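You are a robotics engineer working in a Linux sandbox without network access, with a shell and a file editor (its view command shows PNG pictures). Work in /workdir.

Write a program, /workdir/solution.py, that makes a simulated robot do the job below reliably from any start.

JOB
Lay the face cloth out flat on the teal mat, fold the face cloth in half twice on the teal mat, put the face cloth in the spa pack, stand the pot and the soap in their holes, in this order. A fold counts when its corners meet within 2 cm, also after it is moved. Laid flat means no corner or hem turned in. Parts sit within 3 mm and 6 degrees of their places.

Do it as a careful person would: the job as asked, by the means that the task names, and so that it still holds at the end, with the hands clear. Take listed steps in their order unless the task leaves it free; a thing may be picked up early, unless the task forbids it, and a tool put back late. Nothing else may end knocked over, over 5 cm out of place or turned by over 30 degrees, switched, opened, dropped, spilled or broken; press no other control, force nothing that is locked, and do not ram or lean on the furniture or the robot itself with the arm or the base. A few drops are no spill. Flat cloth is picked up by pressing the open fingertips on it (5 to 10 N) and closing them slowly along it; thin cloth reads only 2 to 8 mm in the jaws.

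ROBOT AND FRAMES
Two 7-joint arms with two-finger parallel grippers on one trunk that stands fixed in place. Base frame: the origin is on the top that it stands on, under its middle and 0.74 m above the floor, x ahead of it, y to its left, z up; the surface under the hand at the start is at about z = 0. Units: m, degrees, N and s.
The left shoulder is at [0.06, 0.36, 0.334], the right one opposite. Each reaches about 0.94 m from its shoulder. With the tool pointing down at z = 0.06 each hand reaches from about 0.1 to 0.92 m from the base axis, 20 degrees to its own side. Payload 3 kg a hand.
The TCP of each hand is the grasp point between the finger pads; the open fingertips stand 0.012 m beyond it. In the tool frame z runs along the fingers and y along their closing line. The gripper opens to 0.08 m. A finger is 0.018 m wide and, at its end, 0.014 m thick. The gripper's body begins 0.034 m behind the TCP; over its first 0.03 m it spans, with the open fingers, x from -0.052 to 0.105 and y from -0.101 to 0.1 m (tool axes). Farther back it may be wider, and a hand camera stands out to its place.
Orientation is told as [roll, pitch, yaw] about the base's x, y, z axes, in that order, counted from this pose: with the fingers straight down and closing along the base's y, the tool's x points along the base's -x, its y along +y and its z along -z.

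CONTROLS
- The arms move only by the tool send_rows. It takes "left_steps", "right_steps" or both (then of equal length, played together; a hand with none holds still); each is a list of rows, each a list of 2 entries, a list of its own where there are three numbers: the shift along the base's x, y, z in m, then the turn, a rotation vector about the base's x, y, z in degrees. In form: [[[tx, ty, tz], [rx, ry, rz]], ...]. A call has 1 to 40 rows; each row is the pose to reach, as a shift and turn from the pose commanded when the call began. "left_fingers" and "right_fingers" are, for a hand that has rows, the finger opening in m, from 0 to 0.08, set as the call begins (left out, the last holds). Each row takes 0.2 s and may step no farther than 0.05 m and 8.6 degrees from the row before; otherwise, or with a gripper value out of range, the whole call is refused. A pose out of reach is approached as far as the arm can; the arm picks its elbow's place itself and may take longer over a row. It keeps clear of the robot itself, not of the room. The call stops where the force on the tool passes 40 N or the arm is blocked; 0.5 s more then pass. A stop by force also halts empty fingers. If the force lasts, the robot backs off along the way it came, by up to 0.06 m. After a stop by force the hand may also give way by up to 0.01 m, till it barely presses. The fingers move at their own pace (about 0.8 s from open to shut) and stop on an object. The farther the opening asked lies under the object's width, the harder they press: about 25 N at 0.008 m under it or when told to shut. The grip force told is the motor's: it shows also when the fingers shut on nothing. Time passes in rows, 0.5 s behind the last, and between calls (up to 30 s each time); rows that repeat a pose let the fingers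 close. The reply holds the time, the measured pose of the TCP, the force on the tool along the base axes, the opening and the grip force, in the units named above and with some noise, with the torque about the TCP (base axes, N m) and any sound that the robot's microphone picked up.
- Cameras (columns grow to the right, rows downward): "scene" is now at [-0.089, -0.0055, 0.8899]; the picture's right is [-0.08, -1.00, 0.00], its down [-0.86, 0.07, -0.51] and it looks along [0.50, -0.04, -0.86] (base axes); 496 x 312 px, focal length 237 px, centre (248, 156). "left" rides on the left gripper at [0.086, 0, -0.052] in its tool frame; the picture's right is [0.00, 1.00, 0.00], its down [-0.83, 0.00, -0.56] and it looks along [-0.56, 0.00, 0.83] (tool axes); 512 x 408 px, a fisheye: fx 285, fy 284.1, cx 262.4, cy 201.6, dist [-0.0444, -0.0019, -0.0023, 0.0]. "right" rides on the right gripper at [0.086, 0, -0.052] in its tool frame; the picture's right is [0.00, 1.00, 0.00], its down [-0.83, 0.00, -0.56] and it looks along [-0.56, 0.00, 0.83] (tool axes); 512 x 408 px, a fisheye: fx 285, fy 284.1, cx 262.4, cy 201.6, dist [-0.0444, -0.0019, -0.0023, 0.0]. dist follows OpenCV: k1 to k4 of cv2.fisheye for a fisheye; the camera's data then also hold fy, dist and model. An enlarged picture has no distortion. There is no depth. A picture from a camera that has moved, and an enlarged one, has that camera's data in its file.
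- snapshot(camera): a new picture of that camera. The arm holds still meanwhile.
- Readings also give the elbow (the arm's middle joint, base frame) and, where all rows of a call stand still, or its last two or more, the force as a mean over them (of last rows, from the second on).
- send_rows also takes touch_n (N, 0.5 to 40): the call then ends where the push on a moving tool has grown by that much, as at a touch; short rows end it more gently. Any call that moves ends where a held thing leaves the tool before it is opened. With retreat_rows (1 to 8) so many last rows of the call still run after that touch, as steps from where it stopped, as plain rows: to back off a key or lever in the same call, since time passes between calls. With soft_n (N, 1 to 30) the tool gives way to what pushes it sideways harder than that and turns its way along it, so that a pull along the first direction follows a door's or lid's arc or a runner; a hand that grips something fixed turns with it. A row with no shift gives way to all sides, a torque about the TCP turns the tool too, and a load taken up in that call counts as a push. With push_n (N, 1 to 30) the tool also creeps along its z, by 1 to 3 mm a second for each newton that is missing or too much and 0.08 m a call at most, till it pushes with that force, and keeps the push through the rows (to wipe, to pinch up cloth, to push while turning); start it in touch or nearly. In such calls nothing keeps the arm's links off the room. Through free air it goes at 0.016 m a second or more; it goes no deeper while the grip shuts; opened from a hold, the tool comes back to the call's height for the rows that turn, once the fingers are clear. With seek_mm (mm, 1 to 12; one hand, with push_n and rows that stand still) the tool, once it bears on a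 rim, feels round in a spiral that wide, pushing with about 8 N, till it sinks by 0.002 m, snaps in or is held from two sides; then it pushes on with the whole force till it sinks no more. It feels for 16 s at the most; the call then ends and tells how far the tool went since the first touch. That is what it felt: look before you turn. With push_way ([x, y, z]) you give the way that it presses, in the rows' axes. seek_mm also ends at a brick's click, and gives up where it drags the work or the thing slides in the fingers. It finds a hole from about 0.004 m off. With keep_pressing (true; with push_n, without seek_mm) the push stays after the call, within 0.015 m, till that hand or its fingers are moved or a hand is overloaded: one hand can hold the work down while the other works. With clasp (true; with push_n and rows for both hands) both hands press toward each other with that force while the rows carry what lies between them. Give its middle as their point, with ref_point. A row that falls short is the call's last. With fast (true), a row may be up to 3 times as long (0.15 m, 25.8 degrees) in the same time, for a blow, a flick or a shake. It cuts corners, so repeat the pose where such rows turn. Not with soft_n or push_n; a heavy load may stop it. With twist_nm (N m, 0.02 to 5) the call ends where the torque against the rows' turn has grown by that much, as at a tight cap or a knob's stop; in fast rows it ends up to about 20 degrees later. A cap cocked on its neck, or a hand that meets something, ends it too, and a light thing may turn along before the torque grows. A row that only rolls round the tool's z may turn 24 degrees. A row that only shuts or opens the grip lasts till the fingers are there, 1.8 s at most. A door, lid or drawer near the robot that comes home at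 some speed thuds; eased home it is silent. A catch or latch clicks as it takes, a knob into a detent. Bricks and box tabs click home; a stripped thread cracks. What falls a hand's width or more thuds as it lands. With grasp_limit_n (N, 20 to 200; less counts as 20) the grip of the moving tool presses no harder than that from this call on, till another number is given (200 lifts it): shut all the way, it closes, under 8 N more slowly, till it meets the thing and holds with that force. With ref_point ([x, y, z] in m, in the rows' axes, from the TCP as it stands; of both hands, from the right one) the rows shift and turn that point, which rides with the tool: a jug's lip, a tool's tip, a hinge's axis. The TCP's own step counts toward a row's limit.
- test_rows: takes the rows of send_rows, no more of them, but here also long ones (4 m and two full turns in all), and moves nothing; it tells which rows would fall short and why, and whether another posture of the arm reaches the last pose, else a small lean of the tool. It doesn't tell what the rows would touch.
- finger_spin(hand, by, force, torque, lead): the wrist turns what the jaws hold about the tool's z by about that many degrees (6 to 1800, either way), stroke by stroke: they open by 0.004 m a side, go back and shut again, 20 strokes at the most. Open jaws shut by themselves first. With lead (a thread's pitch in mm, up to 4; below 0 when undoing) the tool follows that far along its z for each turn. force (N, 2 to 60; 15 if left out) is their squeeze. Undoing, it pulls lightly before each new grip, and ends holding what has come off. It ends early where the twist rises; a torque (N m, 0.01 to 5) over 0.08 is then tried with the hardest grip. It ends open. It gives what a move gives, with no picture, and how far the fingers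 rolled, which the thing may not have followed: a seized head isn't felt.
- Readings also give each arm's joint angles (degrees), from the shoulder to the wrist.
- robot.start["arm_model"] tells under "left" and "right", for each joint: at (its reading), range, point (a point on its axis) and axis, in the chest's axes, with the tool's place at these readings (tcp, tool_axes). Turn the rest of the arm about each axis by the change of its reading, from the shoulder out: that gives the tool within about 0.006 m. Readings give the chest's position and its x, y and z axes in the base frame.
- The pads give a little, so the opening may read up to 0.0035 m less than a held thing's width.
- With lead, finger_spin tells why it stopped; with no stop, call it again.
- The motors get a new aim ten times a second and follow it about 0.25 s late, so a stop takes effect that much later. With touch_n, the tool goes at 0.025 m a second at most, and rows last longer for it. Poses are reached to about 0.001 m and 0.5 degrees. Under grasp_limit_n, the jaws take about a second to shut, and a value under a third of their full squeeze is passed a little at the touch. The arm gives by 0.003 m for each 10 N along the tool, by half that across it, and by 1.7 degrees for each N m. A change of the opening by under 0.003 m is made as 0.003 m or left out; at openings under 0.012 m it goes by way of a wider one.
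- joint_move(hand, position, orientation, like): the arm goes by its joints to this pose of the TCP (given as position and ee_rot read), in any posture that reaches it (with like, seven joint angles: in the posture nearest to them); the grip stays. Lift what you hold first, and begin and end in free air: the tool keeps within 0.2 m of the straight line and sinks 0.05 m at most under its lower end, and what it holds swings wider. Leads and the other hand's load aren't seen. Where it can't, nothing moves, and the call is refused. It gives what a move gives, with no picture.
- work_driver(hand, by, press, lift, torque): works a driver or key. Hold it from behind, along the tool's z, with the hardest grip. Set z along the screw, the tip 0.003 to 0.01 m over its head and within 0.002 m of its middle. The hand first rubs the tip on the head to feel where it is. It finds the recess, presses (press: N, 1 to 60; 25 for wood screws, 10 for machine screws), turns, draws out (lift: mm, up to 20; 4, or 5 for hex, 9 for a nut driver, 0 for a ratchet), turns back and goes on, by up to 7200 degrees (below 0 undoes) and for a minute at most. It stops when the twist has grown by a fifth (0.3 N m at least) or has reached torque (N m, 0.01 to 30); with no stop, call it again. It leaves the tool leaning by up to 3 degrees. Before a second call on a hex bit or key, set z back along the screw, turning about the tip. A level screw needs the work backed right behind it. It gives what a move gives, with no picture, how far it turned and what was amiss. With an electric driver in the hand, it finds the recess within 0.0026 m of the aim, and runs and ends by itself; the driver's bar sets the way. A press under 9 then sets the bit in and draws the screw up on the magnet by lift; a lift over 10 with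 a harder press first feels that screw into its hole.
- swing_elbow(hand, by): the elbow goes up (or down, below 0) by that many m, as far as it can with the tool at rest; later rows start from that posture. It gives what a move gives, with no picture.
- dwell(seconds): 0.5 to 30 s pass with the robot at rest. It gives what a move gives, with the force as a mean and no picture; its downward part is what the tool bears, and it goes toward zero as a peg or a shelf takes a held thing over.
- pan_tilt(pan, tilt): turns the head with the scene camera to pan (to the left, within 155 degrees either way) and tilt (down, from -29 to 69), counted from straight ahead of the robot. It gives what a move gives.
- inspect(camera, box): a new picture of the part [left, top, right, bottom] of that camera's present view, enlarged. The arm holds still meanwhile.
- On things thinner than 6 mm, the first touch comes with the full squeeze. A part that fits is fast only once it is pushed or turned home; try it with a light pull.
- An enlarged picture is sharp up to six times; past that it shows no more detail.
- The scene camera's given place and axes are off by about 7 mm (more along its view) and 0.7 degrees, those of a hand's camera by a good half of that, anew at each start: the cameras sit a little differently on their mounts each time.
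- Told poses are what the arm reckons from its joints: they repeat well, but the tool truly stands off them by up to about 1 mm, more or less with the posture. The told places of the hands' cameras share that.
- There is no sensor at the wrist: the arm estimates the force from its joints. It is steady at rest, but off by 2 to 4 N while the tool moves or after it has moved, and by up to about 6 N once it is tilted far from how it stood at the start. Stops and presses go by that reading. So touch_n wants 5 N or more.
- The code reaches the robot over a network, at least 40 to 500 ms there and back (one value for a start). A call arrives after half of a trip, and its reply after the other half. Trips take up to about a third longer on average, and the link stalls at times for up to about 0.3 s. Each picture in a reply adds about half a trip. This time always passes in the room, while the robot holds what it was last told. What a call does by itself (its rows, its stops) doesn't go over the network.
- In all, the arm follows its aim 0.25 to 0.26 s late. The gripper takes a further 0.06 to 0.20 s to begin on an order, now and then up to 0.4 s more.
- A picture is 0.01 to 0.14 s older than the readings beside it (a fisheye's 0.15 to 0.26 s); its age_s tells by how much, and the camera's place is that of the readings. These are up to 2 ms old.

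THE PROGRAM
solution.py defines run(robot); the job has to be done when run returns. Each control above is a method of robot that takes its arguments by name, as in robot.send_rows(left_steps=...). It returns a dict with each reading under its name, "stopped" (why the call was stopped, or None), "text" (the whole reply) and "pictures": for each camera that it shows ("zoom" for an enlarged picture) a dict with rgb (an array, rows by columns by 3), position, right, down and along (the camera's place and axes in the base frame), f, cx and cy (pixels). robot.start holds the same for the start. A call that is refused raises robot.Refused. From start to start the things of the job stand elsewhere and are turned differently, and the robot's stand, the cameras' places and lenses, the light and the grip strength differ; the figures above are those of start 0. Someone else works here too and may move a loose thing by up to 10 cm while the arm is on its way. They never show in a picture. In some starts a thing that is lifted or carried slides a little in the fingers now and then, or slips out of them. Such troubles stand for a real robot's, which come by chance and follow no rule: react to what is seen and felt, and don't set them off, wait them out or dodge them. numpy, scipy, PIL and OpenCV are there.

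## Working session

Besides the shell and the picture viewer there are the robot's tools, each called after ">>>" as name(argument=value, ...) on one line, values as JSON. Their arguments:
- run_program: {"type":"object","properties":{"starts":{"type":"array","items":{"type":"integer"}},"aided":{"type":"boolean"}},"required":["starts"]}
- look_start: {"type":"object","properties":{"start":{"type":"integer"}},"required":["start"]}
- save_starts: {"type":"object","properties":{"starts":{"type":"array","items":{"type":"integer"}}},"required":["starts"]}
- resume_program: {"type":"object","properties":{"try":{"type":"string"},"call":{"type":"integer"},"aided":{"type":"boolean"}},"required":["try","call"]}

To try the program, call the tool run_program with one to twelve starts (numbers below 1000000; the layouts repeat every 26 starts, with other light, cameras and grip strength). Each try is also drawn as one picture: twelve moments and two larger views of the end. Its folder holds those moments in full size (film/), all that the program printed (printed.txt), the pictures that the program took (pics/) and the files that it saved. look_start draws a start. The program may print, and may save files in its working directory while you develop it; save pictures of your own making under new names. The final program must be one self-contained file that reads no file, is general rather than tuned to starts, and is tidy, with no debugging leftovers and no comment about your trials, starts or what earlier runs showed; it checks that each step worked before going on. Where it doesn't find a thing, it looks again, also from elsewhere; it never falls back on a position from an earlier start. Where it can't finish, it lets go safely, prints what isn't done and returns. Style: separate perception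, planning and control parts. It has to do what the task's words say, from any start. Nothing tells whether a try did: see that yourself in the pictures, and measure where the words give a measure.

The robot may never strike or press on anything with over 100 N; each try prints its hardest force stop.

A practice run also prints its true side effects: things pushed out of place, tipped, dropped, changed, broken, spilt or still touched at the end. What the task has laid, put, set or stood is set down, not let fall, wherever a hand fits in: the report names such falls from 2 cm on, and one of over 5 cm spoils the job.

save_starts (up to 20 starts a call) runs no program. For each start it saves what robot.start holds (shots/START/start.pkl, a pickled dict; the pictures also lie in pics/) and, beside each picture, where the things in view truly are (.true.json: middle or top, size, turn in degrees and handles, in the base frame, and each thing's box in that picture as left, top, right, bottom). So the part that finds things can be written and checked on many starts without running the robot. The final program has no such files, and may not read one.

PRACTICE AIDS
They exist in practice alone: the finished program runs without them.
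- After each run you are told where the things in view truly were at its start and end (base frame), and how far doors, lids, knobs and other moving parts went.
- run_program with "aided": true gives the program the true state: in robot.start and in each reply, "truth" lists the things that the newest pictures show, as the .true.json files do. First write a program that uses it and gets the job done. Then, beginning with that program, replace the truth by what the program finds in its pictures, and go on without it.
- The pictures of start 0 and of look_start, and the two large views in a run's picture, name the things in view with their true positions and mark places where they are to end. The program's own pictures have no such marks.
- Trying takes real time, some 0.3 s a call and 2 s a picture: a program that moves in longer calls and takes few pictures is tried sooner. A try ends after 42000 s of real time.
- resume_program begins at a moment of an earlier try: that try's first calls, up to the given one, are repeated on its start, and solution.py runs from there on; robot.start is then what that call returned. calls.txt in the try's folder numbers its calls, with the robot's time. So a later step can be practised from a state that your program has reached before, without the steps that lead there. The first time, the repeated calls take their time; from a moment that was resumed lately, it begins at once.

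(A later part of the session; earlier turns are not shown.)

```bash
cd /workdir; cat src/parts/f_job.py; cat src/parts/z_dev.py; cat src/x31.py
```

```text
# ======================================================================================
# The job
# ======================================================================================

class ClothWork:
    """Takes the cloth from its tray to the pack."""
    ROUNDS = 4
    LAYS = 25

    def __init__(self, arms, lookout):
        self.arms, self.lookout = arms, lookout
        self.chance = np.random.default_rng(0)
        self.site = self.tray = self.pack = None
        self.tray_moved, self.tray_pushed = np.zeros(2), False
        self.last_held = []

    def choose_site(self):
        """A place near the mat's middle that leaves the fingers room beside the pack."""
        (x, y), self.pack = self.lookout.mat.centre, self.lookout.pack()
        beside_pack = self.pack.world(box_corners(PACK))[:, 1].min() - 0.195
        self.site = np.array([x, np.clip(beside_pack, y - 0.02, y + 0.01)])

    def see_tray(self):
        """Find the tray and note how far the last push took it; gives the cloth's outline if it is in there."""
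        before = self.tray
        self.tray, cloth = self.lookout.tray()
        if self.tray_pushed:
            self.tray_moved += self.tray.centre - before.centre
        self.tray_pushed = False
        return cloth

    def shove_tray(self, wanted, tolerance):
        """Move the tray till the shift that is still wanted is small; gives the cloth's outline if it is in there."""
        cloth = self.see_tray()
        for _ in range(3):
            shift = wanted()
            if length(shift) < tolerance:
                break
            path = shove_path(self.tray, shift)
            self.arms.visit('left', at_height(path[0], 0.065)['left'], 0.08)
            if not self.arms.feel_down(['left'], path[0]['left'][2]):
                self.tray_pushed = True
                self.lookout.last_seen['tray'] = replace(self.tray, centre=self.tray.centre + shift)
                with suppress(Setback):
                    self.arms.move(path, 0.02)
            cloth = self.see_tray()
        return cloth

    def clear_tray(self):
        return self.shove_tray(lambda: clearing_shift(self.tray, self.site), 0.011)

    def restore_tray(self):
        if length(self.tray_moved) > 0.025:
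            self.shove_tray(lambda: -self.tray_moved, 0.025)
        if length(self.tray_moved) > 0.045:
            raise Setback('the tray is not back in its place')

    def set_down(self):
        """Lay whatever the hands still hold of the cloth on the mat."""
        holding = [hand for hand in HANDS if self.arms.holds(hand)]
        if holding:
            hand, other = holding[0], HANDS[holding[0] == 'left']
            with suppress(Setback):
                self.arms.stay([other], 1, 0.05)
                self.arms.park([other])
            with suppress(Setback):
                self.drape(hand)

    def drape(self, hand):
        *lift, lay = draping_path(hand, self.arms.pose(hand), self.site)
        try:
            self.arms.carry(lift)
            self.arms.move([lay], 0.035)
        finally:
            self.let_go([hand])

    def let_go(self, hands, opening=0.05):
        self.arms.stay(hands, 1, opening)
        self.last_held = [self.arms.pose(hand)[:2] for hand in hands]

    def stretch(self, widest):
        """Draw the hands apart till the cloth between them is taut; gives the gap to keep."""
        left, right = self.arms.where(HANDS).values()
        self.arms.move([abreast((left + right)[:2] / 2, widest, left[2])], 0.005, touch_n=6)
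        return length((self.arms.pose('left') - self.arms.pose('right'))[:2]) - 0.004

    def lay(self, way, gap, inset, release):
        start, *path = laying_path(self.site, way, gap, inset, release)
        self.arms.carry([start])
        self.arms.move(path, 0.035)
        self.let_go(HANDS)

    def first_in_reach(self, paths):
        return next((path for path in paths if self.arms.can_follow(path)), None)

    def take_near_corner(self, near, far, opening):
        """The left hand takes the cloth's corner in the tray's near left angle, if it can reach it."""
        arms, tray = self.arms, self.tray
        arms.park(['right'])
        route = self.first_in_reach(arms.route({'left': pose(near, 0.02, tray.yaw + turn, pitch)})
                                    for turn, pitch in ((-90, 0), (90, 0), (-90, 20), (90, -15)))
        if route is None:
            arms.park(['left'])
            return
        arms.travel(at_height(route[-1], 0.12), opening)
        outline = cloth_in_tray(arms.look('left'), tray)
        if outline is None or length(tray_grip(tray, outline, 1) - near) > 0.025:
            raise Setback('the cloth has moved')
        arms.pinch(route[-1], opening, inward=tray.centre)
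        pulls = [[at_height(route[-1], 0.07), {'left': pose(aside_of(near, far), 0.10, tray.yaw - turn)}]
                 for turn in (110, 150, 190, 250)]
        arms.carry(self.first_in_reach(pulls) or pulls[0], 0.03)

    def take_far_corner(self, far, opening):
        arms, tray = self.arms, self.tray
        arms.travel({'right': pose(far - tray.axes[1] * 0.03, 0.16, tray.yaw + 90)}, opening)
        outline = cloth_in_tray(arms.look('right'), tray)
        if outline and length(tray_grip(tray, outline, -1) - far) < 0.04:
            far = tray_grip(tray, outline, -1)
        arms.pinch({'right': pose(far, 0, tray.yaw + 90)}, opening, inward=tray.centre)
        arms.carry([at_height(arms.where(['right']), 0.10)], 0.03)

    def lay_from_tray(self):
        """Take the two corners at the tray's left side, one after the other, and lay the cloth out."""
        outline = self.clear_tray()
        if outline is None:
            raise Setback('the cloth is not in the tray')
        near, far = tray_grip(self.tray, outline, 1), tray_grip(self.tray, outline, -1)
        self.take_near_corner(near, far, 0.036)
        self.take_far_corner(far, 0.04)
        if not self.arms.holds('left'):
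            self.set_down()
            return
        left, right = (each[:2] for each in self.arms.where(HANDS).values())
        middle, gap, line = (left + right) / 2, length(left - right), nearest_turn(heading(left - right), 150)
        self.arms.carry([abreast(middle + (0.03, 0.04), gap, 0.22, line - 15),
                         abreast(middle + (0.05, 0.08), gap, 0.34, max(90, line - 35)),
                         abreast(self.site - X * 0.14, gap, 0.34)])
        self.lay(1, self.stretch(0.29), 0.04, 0.065)

    def has_room(self, spot):
        walls = np.vstack([self.tray.world(box_outline(TRAY)[0]), self.pack.world(box_outline(PACK)[0])])
        return clearance(spot, walls) > 0.036

    def lay_again(self, outline, attempt):
        """Take the cloth by what looks like a hem and lay it anew; failing that, draw it out by one corner."""
        arms, opening = self.arms, 0.036
        options = holds(outline, opening, self.last_held, lambda: self.chance.uniform(0, 0.3 * attempt))
        options = (hold for hold in options if self.has_room(hold.left) and self.has_room(hold.right))
        for hold in itertools.islice(options, 4 if outline.size[0] > 0.2 else 0):
            if arms.can_follow(arms.route(at_height(hold.waypoint, 0.02)) + lifting_path(hold, self.site)):
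                self.last_held = [hold.left, hold.right]
                arms.pinch(hold.waypoint, opening, inward=outline.box.centre)
                hold = replace(hold, left=arms.pose('left')[:2], right=arms.pose('right')[:2])
                arms.carry(lifting_path(hold, self.site))
                gap = length(hold.left - hold.right) if hold.is_hem else self.stretch(0.31)
                self.lay(hold.laying_way, gap, 0.003 + opening / 2, 0.05)
                return
        self.draw_out(outline)

    def draw_out(self, outline, opening=0.036):
        for spot, inward in loose_spots(outline, opening, lambda: self.chance.uniform(0, 0.15)):
            hand = 'left' if spot[1] > self.site[1] - 0.12 else 'right'
            grip = {hand: pose(spot, 0.02, natural_yaw(hand, spot, heading(inward) - 90, 180))}
            if self.has_room(spot):
                self.arms.make_way_for([hand])
                if self.arms.can_follow(self.arms.route(grip)):
                    self.arms.pinch(grip, opening, inward=outline.box.centre)
                    self.drape(hand)
                    return
        raise Setback('the cloth lies out of reach')

    def lies_on_site(self, corners):
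        frame = square_frame(corners)
        return abs(frame.yaw) < 20 and all(self.lookout.mat.covers(corner, (MAT, MAT)) for corner in corners)

    def flatten(self, outline):
        """Lay the cloth out till it is seen to lie flat on the mat; gives its outline and corners."""
        areas = []
        for attempt in itertools.count():
            corners = outline and flat_corners(outline, 0.004 * (attempt > 3))
            if corners is not None and self.lies_on_site(corners):
                return outline, corners
            if attempt == self.LAYS:
                raise Setback('the cloth does not lie flat')
            areas.append(outline.area / CLOTH ** 2 if outline else 0)
            try:
                if outline is None or self.tray.covers(outline.box.centre, TRAY):
                    self.lay_from_tray()
                elif len(areas) > 2 and areas[-1] < min(areas[-3] + 0.04, 0.6):
                    areas.clear()
                    self.draw_out(outline)
                else:
                    self.lay_again(outline, attempt)
            except Setback:
                self.set_down()
            outline = self.lookout.cloth(self.site)[0]

    def fold_once(self, outline, corners, biases, lean):
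        grip, lift, lay = first_fold(outline, corners, self.site, biases, lean)
        self.arms.pinch(grip, 0.04)
        self.arms.carry(lift, 0.03)
        self.arms.move(lay, 0.025)
        self.let_go(HANDS)
        self.arms.shift(HANDS, (-0.05, 0, 0.002))
        return self.see_strip()

    def see_strip(self):
        outline, views = self.lookout.cloth(self.site)
        return Stack.seen(views, outline.box.centre, 0, 2)

    def fold_twice(self, strip, side, **kw):
        grip, path = second_fold(strip, side, 0.052, **kw)
        self.arms.park(['right'])
        self.arms.pinch(grip, 0.052, 10, least=0.0075)
        self.arms.move(path, 0.02)
        self.let_go(['left'], 0.07)
        self.brush(strip, side)
        return self.lookout.stack(strip.frame.world((0, -side * 0.075)), strip.frame.yaw, 4)

    def brush(self, strip, side):
        self.arms.rise(['left'], 0.045)
        self.arms.move(brushing_path(strip, side), 0.02, 0.01)

    def stow(self, square, side, along, inset, slew):
        grip, carry, draw, release, yaw = stowing(square, side, self.pack, along, inset, slew)
        self.arms.pinch(grip, 0.08, 12, least=0.012)
        self.arms.carry(carry, 0.035)
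        self.arms.move(draw, 0.015)
        self.arms.unpinch('left', 0.06, release)
        return self.lookout.stack(self.pack.world(BAY), yaw, 5)

    def carry_out(self):
        """Flatten, fold, fold and stow; whatever comes out badly sends the cloth back to the first step."""
        for turn in range(self.ROUNDS):
            flat = self.flatten(self.lookout.cloth(self.site)[0] if turn else None)
            try:
                strip = self.fold_once(*flat)
                check_strip(strip)
                square = self.fold_twice(strip)
                check_square(square)
                stowed = self.stow(square)
                check_square(stowed)
                check_in_bay(stowed, self.pack)
                return
            except Setback as setback:
                trouble = setback
                self.set_down()
        raise trouble


class PartWork:
    """Stands the pot or the soap in its hole."""
    TRIES = 6

    def __init__(self, arms, lookout, part):
        self.arms, self.lookout, self.part = arms, lookout, part
        self.pack = None

    def obstacles(self):
        points = [self.pack.world(box_outline(PACK)[0])]
        if self.part is POT:
            with suppress(Setback):
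                points.append(self.lookout.part(SOAP).world(SOAP.outline()[0]))
        return np.vstack(points)

    def choose_grasp(self, frame, obstacles, opening):
        liked = seating_yaw(self.pack, self.part)
        for hand in HANDS:
            self.arms.make_way_for([hand])
            for yaw in grasping_yaws(hand, self.part, frame, obstacles, opening, liked):
                first, *rest = grasping_path(hand, frame, yaw)
                if self.arms.can_follow(self.arms.route(first) + rest):
                    return hand, yaw
        raise Setback(f'the {self.part.name} is out of reach')

    def pick(self, hand, frame, yaw, opening):
        """Grasp the part; gives how it is seen to sit in the fingers."""
        arms, part = self.arms, self.part
        arms.travel(grasping_path(hand, frame, yaw)[0])
        frame, share = fit_part([arms.look(hand)], part, frame)
        if not part.is_round:
            yaw = nearest_turn(frame.yaw - 90, yaw, 180)
        arms.move(grasping_path(hand, frame, yaw)[1:2], opening=opening)
        again, share_again = fit_part([arms.look(hand)], part, frame)
        if min(share, share_again) < 0.45 or length(again.centre - frame.centre) > 0.006:
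            raise Setback(f'the {part.name} has moved')
        arms.feel_down([hand], frame.z + GRIP_HEIGHT)
        if arms.pose(hand)[2] > frame.z + GRIP_HEIGHT + 0.005:
            raise Setback(f'the fingers do not fit round the {part.name}')
        arms.stay([hand], 3, 0, grasp_limit_n=20)
        if abs(arms.width(hand) - part.size[0]) > 0.004:
            self.let_go(hand)
            raise Setback(f'the fingers missed the {part.name}')
        return self.lookout.held(hand, part)

    def sink(self):
        """Lower the part till it bears on something; gives how far it then stands above the hole's floor."""
        seated = HOLE_FLOOR + GRIP_HEIGHT
        self.arms.feel_down(['left'], seated - 0.002)
        return self.arms.pose('left')[2] - seated

    def rub_in(self):
        """Press the part down and move it to and fro along the jaws, so that an end on the rim slips off."""
        here = self.arms.pose('left')
        self.arms.send(solo('left', *[here + (*unit(here[3]) * shift, 0, 0, 0, 0)
                                      for shift in (0, 0.002, 0.004, 0.002, -0.001, -0.004, -0.002, 0)]), push_n=6)

    def insert(self, grasped):
        arms, part = self.arms, self.part
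        here, yaw = arms.pose('left'), seating_yaw(self.pack, part)
        places = way_to_hole(self.pack, part, here[:2])
        arms.carry(carrying_path('left', places, here[3], yaw), 0.03)
        held = self.lookout.held('left', part)
        slide = 0.0 if held is None or grasped is None else held[0] - grasped[0]
        goal = places[-1] - unit(yaw) * slide * (abs(slide) > 0.0025)
        arms.move(solo('left', pose(goal, 0.06, yaw)), 0.01)
        proud = self.sink()
        if proud > 0.009:
            arms.stay(['left'], 3, push_n=8, seek_mm=5)
            proud = self.sink()
        if proud > 0.003:
            self.rub_in()
            proud = self.sink()
        if proud > 0.009:
            raise Setback(f'the {part.name} does not go into its hole')
        self.let_go('left')

    def let_go(self, hand):
        self.arms.stay([hand], 3, min(self.arms.width(hand) + 0.008, 0.08))
        self.arms.rise([hand], 0.04)
        self.lookout.last_seen[self.part.name] = Frame(self.arms.pose(hand)[:2])

    def set_on_mat(self, hand):
        """Set the held part down where the left hand takes it with ease."""
        here, handy = self.arms.pose(hand), self.lookout.mat.world((-0.08, 0.08))
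        places = [here[:2], handy]
        if self.pack.covers(here[:2], PACK):
            places[1:] = way_to_hole(self.pack, self.part, handy)[-2::-1]
        try:
            self.arms.carry(carrying_path(hand, places, here[3], heading(handy - SHOULDER[hand])), 0.03)
        finally:
            self.arms.feel_down([hand], GRIP_HEIGHT - 0.005)
            self.let_go(hand)

    def is_seated(self):
        """Whether the part is seen at its hole and its top is felt to be as low as it belongs."""
        arms, part, pack = self.arms, self.part, self.pack
        hole, yaw = pack.world(part.hole), seating_yaw(pack, part)
        frame, share = fit_part([self.lookout.close_up(hole, yaw)], part, Frame(hole, pack.yaw, HOLE_FLOOR))
        if share < 0.4 or length(frame.centre - hole) > 0.008:
            return False
        top = HOLE_FLOOR + part.height + FINGERTIP
        arms.move(solo('left', pose(hole, top + 0.025, yaw)), opening=0)
        touched = arms.feel_down(['left'], top - 0.004)
        felt = arms.pose('left')[2]
        arms.rise(['left'], 0.04)
        return touched and felt < top + 0.003

    def attempt(self):
        """One go at bringing the part home; tells whether it sits in its hole afterwards."""
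        part = self.part
        self.pack = self.lookout.pack()
        obstacles, frame = self.obstacles(), self.lookout.part(part)
        at_hole = length(frame.centre - self.pack.world(part.hole)) < 0.008
        if at_hole and self.is_seated():
            return True
        if not at_hole:
            self.pack = self.lookout.hole(self.pack, part)
        in_pack = self.pack.covers(frame.centre, PACK)
        frame = replace(frame, z=max(frame.z, HOLE_FLOOR) if in_pack else 0.0)
        opening = part.size[0] + (0.01 if in_pack else 0.018)
        hand, yaw = self.choose_grasp(frame, obstacles, opening)
        grasped = self.pick(hand, frame, yaw, opening)
        if hand == 'right' or at_hole:
            self.set_on_mat(hand)
            return False
        self.insert(grasped)
        return self.is_seated()

    def carry_out(self):
        trouble = Setback(f'the {self.part.name} does not sit in its hole')
        for _ in range(self.TRIES):
            try:
                if self.attempt():
                    return
            except Setback as setback:
                trouble = setback
                for hand in filter(self.arms.holds, HANDS):
                    with suppress(Setback):
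                        self.set_on_mat(hand)
        raise trouble


def run(robot):
    arms = Arms(robot)
    lookout = Lookout(arms)
    cloth = ClothWork(arms, lookout)
    steps = [('find the mat', lookout.survey),
             ('find the pack', cloth.choose_site),
             ('lay out, fold and stow the cloth', cloth.carry_out),
             ('stand the pot in its hole', PartWork(arms, lookout, POT).carry_out),
             ('stand the soap in its hole', PartWork(arms, lookout, SOAP).carry_out)]
    for index, (name, step) in enumerate(steps):
        try:
            step()
        except Setback as setback:
            print(f'Not done: {name} ({setback})')
            if index < 2:
                break
    for name, step in (('put the tray back', cloth.restore_tray), ('take the hands clear', arms.park)):
        try:
            step()
        except Setback as setback:
            print(f'Not done: {name} ({setback})')


# ---- development wrapper (not part of the program) ----
import os, pickle, time, traceback
DEV = dict(n=0, rec=[], tag='', truth={}, log=open('log.txt', 'w'), arms=None, start=int(os.getcwd().split('start')[-1]))
def say(*a):
    t = DEV['arms'].state['t'] if DEV['arms'] else 0
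    DEV['log'].write(f"{DEV['n']:4d} {t:6.1f} " + ' '.join(str(x) for x in a) + '\n'); DEV['log'].flush()
def mm(v): return np.round(np.asarray(v, float) * 1000).astype(int).tolist()
def true(name, key='centre'): return next((t for t in DEV['truth'] if t['name'] == name and key in t), None)
def cloth_truth():
    t = true('face cloth')
    if not t: return ''
    c = np.array(t['own_corners']); xy = c[:, :2]
    far = max(length(a - b) for a in xy for b in xy)
    if t['lies_open'] > 0.65: d = 'sides %s mid %s' % (mm([length(xy[i] - xy[i - 1]) for i in range(4)]), mm(xy.mean(0)))
    elif far > 0.1: d = 'c0-c3 %s c1-c2 %s' % (mm(c[0] - c[3]), mm(c[1] - c[2]))
    else: d = 'x %s y %s z %s SPREAD %d' % (mm(xy[:, 0] - xy[:, 0].mean()), mm(xy[:, 1] - xy[:, 1].mean()), mm(c[:, 2]), round(far * 1000))
    return 'TRUE open %.2f top %d %s' % (t['lies_open'], t['top_z'] * 1000, d)
_call = Arms.call
def call(self, control, **kw):
    DEV['arms'] = self; DEV['n'] += 1
    r = _call(self, control, **kw)
    if r.get('pictures'):
        DEV['truth'] = r.get('truth') or []
        cam = kw.get('camera')
        DEV['rec'].append(dict(n=DEV['n'], t=self.state['t'], control=control, camera=cam, tag=DEV['tag'], truth=DEV['truth'], width=self.width('left'),
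                               pose=self.pose(cam) if cam in HANDS else None))
    for l in r['text'].split('\n'):
        if l and not l.startswith(('t:', 'left_', 'right_', 'left j', 'right j', 'chest', 'head', 'truth', 'stops so far', 'every row')) and 'changed by as much' not in l and control not in ('snapshot', 'inspect'):
            say('   TXT', control, l[:170])
    return r
Arms.call = call
_init = Setback.__init__
def _sinit(self, *a): _init(self, *a); say('SETBACK', *a)
Setback.__init__ = _sinit
def dump():
    pickle.dump(dict(rec=DEV['rec'], notes=DEV.get('notes', []), cams={k: (c.cast, c.mount) for k, c in DEV['arms'].cameras.items()}), open('rec.pkl', 'wb'))
def wrap(cls, name, after=None, tag=False):
    f = getattr(cls, name)
    def g(self, *a, **k):
        if tag: DEV['tag'] = name; say('>>', name)
        r = f(self, *a, **k)
        if after:
            try: after(self, r, *a, **k)
            except Setback: raise
            except Exception: say('DEVERR', traceback.format_exc())
        return r
    setattr(cls, name, g)
def fr(f): return '%s %.1f z%.1f' % (np.round(f.centre * 1000, 1).tolist(), f.yaw, f.z * 1000)
def tr(name):
    t = true(name); return 'TRUE %s %s tilt %s foot %s' % (mm(t['centre'][:2]), t['yaw'], t['tilt'], t['foot_top_z'][0]) if t else ''
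FULL = {'pot': 'night cream pot', 'soap': 'boxed soap'}
def zoom(view, cam, point, half):
    px = view.project(raised(point + box_corners((2 * half, 2 * half)), 0.012)); lo, hi = px.min(0), px.max(0)
    box = [int(max(lo[0], 0)), int(max(lo[1], 0)), int(min(hi[0], 511)), int(min(hi[1], 407))]
    if box[2] - box[0] > 20 and box[3] - box[1] > 20: DEV['arms'].call('inspect', camera=cam, box=box)
def stack_text(s):
    return 'size %s area %.3f ledge x+ %s y- %s y+ %s' % (mm(s.outline.size), s.outline.area / 0.09, mm(s.ledge(0, 1, np.linspace(-.06, -.02, 9))), mm(s.ledge(1, -1, np.linspace(0.02, .06, 9))), mm(s.ledge(1, 1, np.linspace(0.02, .06, 9))))
def after_cloth(self, r, *a):
    o = r[0]
    say('cloth area %.3f' % (o.area / 0.09), 'corners', [(mm(c.point), round(c.angle)) for c in o.corners], 'flat' if flat_corners(o) is not None else '', cloth_truth()); dump()
def after_stack(self, s, near, yaw, layers):
    say('stack', layers, stack_text(s), cloth_truth()); zoom(s.views[0], 'left', s.frame.centre, 0.10); dump()
def after_fold1(self, s, *a):
    say('RES fold1', stack_text(s), 'w', mm([s.extent(0, 1, l) + s.extent(0, -1, l) for l in (0.12, -0.12)]), cloth_truth())
def after_pinch(self, r, grip, *a, **k):
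    say('pinch', *['%s %s w%.1f g%.0f' % (h[0], mm(self.pose(h)[:3]), self.width(h) * 1000, self.state[h + '_grip_force']) for h in grip])
wrap(Lookout, 'survey', lambda s, r: say('mat', fr(s.mat), true('teal mat', 'top')), True)
wrap(Lookout, 'pack', lambda s, r: say('pack', fr(r), tr('spa pack')))
wrap(Lookout, 'hole', lambda s, r, p, part: say('hole', fr(r), 'same' if r is p else '', tr('spa pack')))
wrap(Lookout, 'tray', lambda s, r: say('tray', fr(r[0]), bool(r[1]), tr('face cloth tray')))
wrap(Lookout, 'part', lambda s, r, p: say(p.name, fr(r), tr(FULL[p.name])))
wrap(Lookout, 'held', lambda s, r, h, p: say('held', None if r is None else np.round(r * 1000, 1), 'tcp', np.round(s.arms.pose(h)[:4] * [1000, 1000, 1000, 1], 1).tolist(), tr(FULL[p.name])))
def after_corners(self, r, stack, hands):
    DEV.setdefault('notes', []).append(dict(n=DEV['n'], kind='corners', centre=stack.frame.centre, yaw=stack.frame.yaw, top=stack.top, hands=dict(hands), tips={h: stack.frame.world(stack.tip(s)) for h, s in hands.items()}, order=DEV.get('order'), layers=DEV.get('layers'))); dump()
wrap(Lookout, 'corners', after_corners)
wrap(Lookout, 'cloth', after_cloth); wrap(Lookout, 'stack', after_stack); wrap(Arms, 'pinch', after_pinch)
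wrap(Arms, 'feel_down', lambda s, r, hands, floor: DEV['tag'] in ('insert', 'is_seated', 'pick') and say('felt', r, round(s.pose(hands[0])[2] * 1000, 1), 'torque', s.state[hands[0] + '_torque']))
wrap(Arms, 'gather', lambda s, r, hands, p: say('gather', *['%s %s w%.1f g%.0f' % (h[0], mm(s.pose(h)[:3]), s.width(h) * 1000, s.state[h + '_grip_force']) for h in hands]))
wrap(Arms, 'carry', lambda s, r, path, *a: say('carried', *['%s w%.1f g%.0f' % (h[0], s.width(h) * 1000, s.state[h + '_grip_force']) for h in path[0]]))
for _n in ('lay_from_tray', 'lay_again', 'draw_out', 'drape', 'restore_tray'): wrap(ClothWork, _n, None, True)
wrap(ClothWork, 'stretch', lambda s, r, w: say('stretched', mm(r)))
wrap(ClothWork, 'flatten', lambda s, r, *a, **k: say('RES flat', cloth_truth()))
wrap(ClothWork, 'fold_once', None, True); wrap(ClothWork, 'see_strip', after_fold1)
wrap(ClothWork, 'fold_twice', lambda s, r, *a, **k: say('RES fold2', stack_text(r), cloth_truth()), True)
wrap(ClothWork, 'stow', lambda s, r, *a: say('RES stow', stack_text(r), 'off', mm(r.frame.centre - s.pack.world(BAY)), "yaw %.0f" % (nearest_turn(r.frame.yaw - s.pack.yaw, 0, 90)), tr("spa pack"), cloth_truth()), True)
wrap(PartWork, 'set_on_mat', None, True); wrap(PartWork, 'rub_in', lambda s, r: say('rubbed')); wrap(Arms, 'unwind', None, True); wrap(PartWork, 'pick', None, True); wrap(PartWork, 'insert', None, True)
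def after_seated(s, r):
    t, p = true(FULL[s.part.name]), true('spa pack')
    say('RES seated', s.part.name, r, tr(FULL[s.part.name]), t and p and np.round((Frame(np.array(p['centre'][:2]), p['yaw']).local(t['centre'][:2]) - s.part.hole) * 1000, 1)); dump()
wrap(PartWork, 'is_seated', after_seated, True)
_run = run
def run(robot):
    t0 = time.time()
    try: _run(robot)
    except Exception: say('ERROR', traceback.format_exc()); raise
    finally:
        say('END real %d s' % (time.time() - t0))
        if DEV['arms']: dump()


# ---- experiment 31 ----
ClothWork.LAYS = 9
def own():
    t = true('face cloth')
    if not t: raise Setback('no truth')
    return np.array(t['own_corners'])
def log_square(tag, frame, side):
    q = own()[DEV['layers']]; d = (q[:, :2] - q[1, :2]) @ frame.axes.T; S = max(length(a - b) for a in d for b in d)
    say('LAY %-6s top %2d x %s u %s z %s S %d' % (tag, true('face cloth')['top_z'] * 1000, mm(d[:, 0]), mm(-d[:, 1] * side), mm(q[:, 2]), round(S * 1000)))
    return S
_brush = ClothWork.brush
def x_brush(self, strip, side):
    if not DEV['brush']: return
    self.arms.rise(['left'], 0.045); self.arms.look('left')
    if true('face cloth'): log_square('before', strip.frame, side)
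    self.arms.move(brushing_path(strip, side), 0.02, 0.01)
ClothWork.brush = x_brush
def x_carry_out(self):
    n, A, LO = min(DEV['start'] % 26, 11), self.arms, self.lookout; turn = -1; rng = np.random.default_rng(DEV['start'])
    combos = [(a, i) for a in (0.0, 0.015, 0.03, 0.045) for i in (0.036, 0.046, 0.058)]; count = 0
    while A.state['t'] < 440 and turn < 5:
        turn += 1; k = n + turn * 5
        try:
            flat = self.flatten(LO.cloth(self.site)[0] if turn else None)
            c = own(); d = c[:, :2] - c[:, :2].mean(0); f = lambda a, b: int(np.argmax(d @ (a, b)))
            order = DEV['order'] = [f(-1, -1), f(1, -1), f(1, 1), f(-1, 1)]; name = ''.join(map(str, order))
            side = 1 if skew(flat[1]) > -0.0025 else -1
            biases = (-0.003, 0.0035); lean = (30, 45, 60)[k % 3]
            say('VAR fold1', name, 'skew seen', mm(skew(flat[1])), 'true', mm(skew(c[:, :2])), 'lean', lean)
            strip = self.fold_once(*flat, biases[::side], lean)
            br, tr, tl, bl = own()[order][:, :2]; M = strip.frame.axes; e = {1: M @ (bl - tl), -1: M @ (br - tr)}
            say('STR %s lean %d top %2d side %d moving %s still %s' % (name, lean, true('face cloth')['top_z'] * 1000, side, mm(e[side] * (1, side)), mm(e[-side] * (1, side))))
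            if strip.outline.size[0] < 0.28 or max(map(length, e.values())) > 0.05: raise Setback('strip spoilt')
            DEV['layers'] = order[::side]; DEV['brush'] = (k // 3) % 3 != 2; say('VAR fold2 brush', DEV['brush'])
            square = self.fold_twice(strip, side); S = log_square('turned', square.frame, side)
            LO.corners(square, {'left': -side})
            for rep in range(12):
                if S > 0.04 or A.state['t'] > 600 or (rep == 3 and A.state['t'] < 400): break
                along, inset = combos[(n + count * 5) % 12]; slew = 0.025 * rng.integers(2); count += 1
                if rep == 0:
                    self.pack = LO.pack(); square = LO.stack(square.frame.centre, square.frame.yaw, 4)
                say('VAR stow rep', rep, 'along', mm(along), 'inset', mm(inset), 'slew', mm(slew), 'side', side)
                square = self.stow(square, side, along, inset, slew); S = log_square('stowed', square.frame, side); LO.corners(square, {'left': -side})
        except Setback:
            self.set_down()
ClothWork.carry_out = x_carry_out
PartWork.carry_out = lambda self: None
```

```bash
cd /workdir; cat /tmp/cz.py | head -60; ls runs | tail -15; grep -h -E "VAR fold1|STR |LAY turned|LAY before" runs/031_*/log.txt | cut -c1-170
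```

```text
import sys,re; sys.path.insert(0,'/workdir/tools')
from off import *
rows=[]
for R in runs(27,31):
    st=None
    for n,l in R.lines('STR|LAY turned'):
        if 'STR' in l: st=l; continue
        m=re.search(r'STR (\d+).*side (-?1) moving \[(-?\d+), (-?\d+)\] still \[(-?\d+), (-?\d+)\]',st); name,side,mx,L,sx,Ls=m.groups()
        g=re.search(r'top +(\d+) x \[(.*?)\] u \[(.*?)\] z \[(.*?)\] S (\d+)',l); u=eval(g.group(3)); x=eval(g.group(2)); z=eval(g.group(4))
        rows.append((name,int(side),int(L),int(Ls),u[2]-u[3],int(L)+u[2]-u[3],int(g.group(1)),u[2],int(mx),x[3]-x[2],z[2],z[3],R.d[-11:],n,R))
rows.sort(key=lambda r:(r[0],r[5]))
for r in rows: print('%s side %2d L %3d Ls %3d T %3d SUM %3d top %d u3 %3d mx %3d x43 %3d z %d %d %s %d'%r[:-1])
ims=[]
for r in [r for r in rows if r[-3].startswith('031') and r[5]<50][:18]:
    R,n=r[-1],r[-2]; zs=[q for q in R.rec if q['n']>=n and q['control']=='inspect']
    a=zs[0]; t=tru(a,'face cloth'); im,px=plan(R.view(a),np.array(t['centre'][:2]),0.1,0.00085,0.02)
    im=np.clip((im.astype(float)-40)*1.4,0,255).astype(np.uint8); cv2.putText(im,'%s %s T%d sum%d'%(r[-3][-2:],r[0],r[4],r[5]),(3,12),0,0.45,(0,255,255),1)
    b=cv2.resize(cv2.imread(zs[2]['file'])[::-1,::-1],im.shape[1::-1]); ims.append(np.hstack([im,b]))
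ims+=[np.zeros_like(ims[0])]*(-len(ims)%4)
cv2.imwrite('/workdir/view/m.png',np.vstack([np.hstack(ims[i:i+4]) for i in range(0,len(ims),4)]))
028_start52
029_start52
030_start52
031_start78
031_start79
031_start80
031_start81
031_start82
031_start83
031_start84
031_start85
031_start86
031_start87
031_start88
031_start90
 123  226.5 VAR fold1 1230 skew seen 5 true 5 lean 30
 135  250.1 STR 1230 lean 30 top 18 side 1 moving [-11, 6] still [-12, 6]
 145  275.9 LAY before top 45 x [-12, 0, -8, 37] u [-5, 0, -2, -201] z [3, 7, 19, 3] S 204
 153  289.3 LAY turned top 45 x [-12, 0, -8, 32] u [-5, 0, -2, -202] z [3, 7, 19, 3] S 204
 229  429.8 VAR fold1 0321 skew seen -7 true -7 lean 60
 246  468.9 STR 0321 lean 60 top 17 side -1 moving [1, 4] still [-12, 3]
  77  139.4 VAR fold1 1230 skew seen -4 true -1 lean 45
  89  159.6 STR 1230 lean 45 top 17 side -1 moving [-12, -1] still [-10, -4]
  99  181.5 LAY before top 41 x [-10, 0, -6, -11] u [5, 0, 21, -6] z [4, 10, 17, 26] S 27
 104  192.1 LAY turned top 41 x [-10, 0, -5, -11] u [6, 0, 21, -5] z [4, 10, 17, 26] S 27
 246  420.1 VAR fold1 2301 skew seen -9 true -9 lean 30
 258  441.5 STR 2301 lean 30 top 18 side -1 moving [-11, 11] still [-7, 12]
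 269  467.5 LAY turned top 50 x [-6, 0, -2, -12] u [-12, 0, -61, -83] z [3, 6, 46, 27] S 84
  74  136.2 VAR fold1 1230 skew seen 9 true 8 lean 60
  86  160.1 STR 1230 lean 60 top 20 side 1 moving [6, 10] still [2, 7]
  96  183.0 LAY before top 39 x [2, 0, -3, 3] u [-5, 0, 1, -21] z [3, 8, 14, 23] S 23
 101  192.9 LAY turned top 39 x [2, 0, -3, 3] u [-5, 0, 1, -21] z [3, 8, 14, 23] S 23
 278  495.1 VAR fold1 2103 skew seen -4 true -7 lean 45
 290  517.6 STR 2103 lean 45 top 16 side -1 moving [-10, 10] still [-6, 12]
 301  543.1 LAY turned top 51 x [-6, 0, 2, -10] u [-11, 0, 11, -60] z [3, 8, 19, 49] S 72
  82  189.2 VAR fold1 0123 skew seen -9 true -8 lean 30
  94  215.3 STR 0123 lean 30 top 17 side -1 moving [-9, 12] still [-5, 6]
 104  239.3 LAY before top 40 x [-6, 0, -1, 1] u [-7, 0, 3, -11] z [3, 8, 13, 21] S 14
 109  250.5 LAY turned top 40 x [-6, 0, -1, 1] u [-7, 0, 3, -11] z [3, 8, 13, 21] S 14
 291  605.8 VAR fold1 0123 skew seen -12 true -13 lean 60
 303  633.7 STR 0123 lean 60 top 19 side -1 moving [-6, 12] still [-9, 11]
 314  661.9 LAY turned top 42 x [-8, 0, 2, -5] u [-10, 0, 2, -6] z [3, 8, 20, 23] S 16
  76  147.9 VAR fold1 1230 skew seen 9 true 8 lean 45
  88  171.9 STR 1230 lean 45 top 17 side 1 moving [-4, 7] still [-13, 4]
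  98  196.0 LAY before top 41 x [-13, 0, -7, -6] u [-4, 0, 7, -16] z [3, 3, 17, 21] S 23
 103  206.4 LAY turned top 41 x [-13, 0, -7, -6] u [-4, 0, 7, -16] z [3, 3, 17, 21] S 23
  66  115.2 VAR fold1 1230 skew seen 8 true 6 lean 60
  78  138.3 STR 1230 lean 60 top 18 side 1 moving [6, 4] still [-13, 7]
  88  159.8 LAY before top 36 x [-12, 0, 2, 12] u [-4, 0, 15, -4] z [3, 3, 8, 16] S 24
  93  169.9 LAY turned top 36 x [-12, 0, 3, 12] u [-3, 0, 15, -5] z [3, 3, 8, 17] S 24
 247  426.6 VAR fold1 0321 skew seen -7 true -6 lean 45
 259  449.3 STR 0321 lean 45 top 17 side -1 moving [-9, 12] still [-7, 15]
 269  470.7 LAY before top 37 x [-8, 0, 6, -6] u [-14, 0, 11, 7] z [3, 4, 10, 19] S 29
 274  480.8 LAY turned top 37 x [-8, 0, 6, -6] u [-14, 0, 11, 7] z [3, 4, 10, 19] S 29
  78  147.8 VAR fold1 0123 skew seen -1 true 0 lean 30
  92  174.8 STR 0123 lean 30 top 17 side 1 moving [-7, 0] still [-5, -3]
 103  200.3 LAY turned top 36 x [-6, 0, -4, -7] u [4, 0, 12, -5] z [5, 10, 19, 21] S 18
 283  507.9 VAR fold1 3012 skew seen 10 true 10 lean 60
 295  532.0 STR 3012 lean 60 top 18 side 1 moving [-13, 22] still [20, 27]
 307  559.9 LAY before top 37 x [18, 0, 14, 6] u [-24, 0, -11, -7] z [3, 3, 7, 16] S 29
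 312  570.3 LAY turned top 37 x [17, 0, 14, 6] u [-24, 0, -11, -7] z [3, 3, 7, 16] S 29
 271  592.9 VAR fold1 1230 skew seen 1 true 7 lean 30
 283  618.2 STR 1230 lean 30 top 21 side 1 moving [-9, 15] still [-4, 13]
 293  644.1 LAY before top 45 x [-4, 0, -4, -10] u [-14, 0, -2, -14] z [3, 5, 15, 22] S 17
 298  655.5 LAY turned top 45 x [-5, 0, -4, -11] u [-14, 0, -2, -14] z [3, 5, 15, 22] S 17
  72  132.8 VAR fold1 1230 skew seen 3 true 2 lean 60
  84  158.2 STR 1230 lean 60 top 18 side 1 moving [-20, 4] still [-9, 4]
  95  185.9 LAY turned top 37 x [-8, 0, 4, -1] u [-4, 0, 15, -27] z [3, 8, 14, 19] S 42
 227  444.0 VAR fold1 3210 skew seen 5 true 4 lean 45
 239  468.3 STR 3210 lean 45 top 18 side 1 moving [0, 7] still [-1, 6]
  74  126.4 VAR fold1 1230 skew seen 2 true 1 lean 30
  86  147.8 STR 1230 lean 30 top 18 side 1 moving [-10, 8] still [2, 10]
  96  169.2 LAY before top 47 x [2, 0, -4, -10] u [-9, 0, 8, -12] z [3, 8, 15, 21] S 21
 101  179.2 LAY turned top 47 x [2, 0, -4, -10] u [-9, 0, 8, -12] z [3, 8, 15, 21] S 21
 275  462.1 VAR fold1 3210 skew seen 7 true 6 lean 60
 287  483.6 STR 3210 lean 60 top 17 side 1 moving [0, 5] still [-6, 4]
 297  503.2 LAY before top 36 x [-7, 0, 3, 7] u [-4, 0, 16, 1] z [3, 8, 12, 25] S 22
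 302  512.9 LAY turned top 36 x [-7, 0, 4, 7] u [-4, 0, 16, 1] z [3, 8, 12, 25] S 22
  77  135.6 VAR fold1 1230 skew seen 9 true 6 lean 45
  89  157.5 STR 1230 lean 45 top 17 side 1 moving [-19, 6] still [-11, 9]
  99  180.5 LAY before top 44 x [-11, 0, 0, -11] u [-7, 0, 4, -19] z [3, 8, 16, 20] S 25
 104  190.2 LAY turned top 44 x [-11, 0, 0, -11] u [-7, 0, 4, -19] z [3, 8, 16, 20] S 25
 216  357.4 VAR fold1 3012 skew seen 4 true 5 lean 30
 228  378.1 STR 3012 lean 30 top 17 side 1 moving [-11, 10] still [-10, 12]
 253  421.4 VAR fold1 3012 skew seen 7 true 5 lean 60
 265  442.7 STR 3012 lean 60 top 18 side 1 moving [2, 7] still [-4, 11]
 275  462.4 LAY before top 41 x [-5, 0, -6, 2] u [-9, 0, 6, -9] z [3, 7, 14, 18] S 17
 280  472.1 LAY turned top 41 x [-6, 0, -6, 1] u [-9, 0, 6, -9] z [3, 7, 14, 18] S 17
  79  132.3 VAR fold1 1230 skew seen 6 true 6 lean 60
  91  155.1 STR 1230 lean 60 top 21 side 1 moving [-7, 10] still [9, 9]
 101  175.8 LAY before top 56 x [7, 0, -1, -1] u [-7, 0, 7, -17] z [3, 9, 15, 21] S 24
 106  185.5 LAY turned top 56 x [7, 0, -1, -1] u [-7, 0, 7, -17] z [3, 9, 15, 21] S 24
 232  389.3 VAR fold1 2103 skew seen -3 true -5 lean 45
 244  410.6 STR 2103 lean 45 top 17 side -1 moving [-5, 6] still [-14, 6]
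 255  434.8 LAY turned top 30 x [-13, 0, -1, -2] u [-6, 0, 13, -3] z [3, 8, 17, 22] S 22
```

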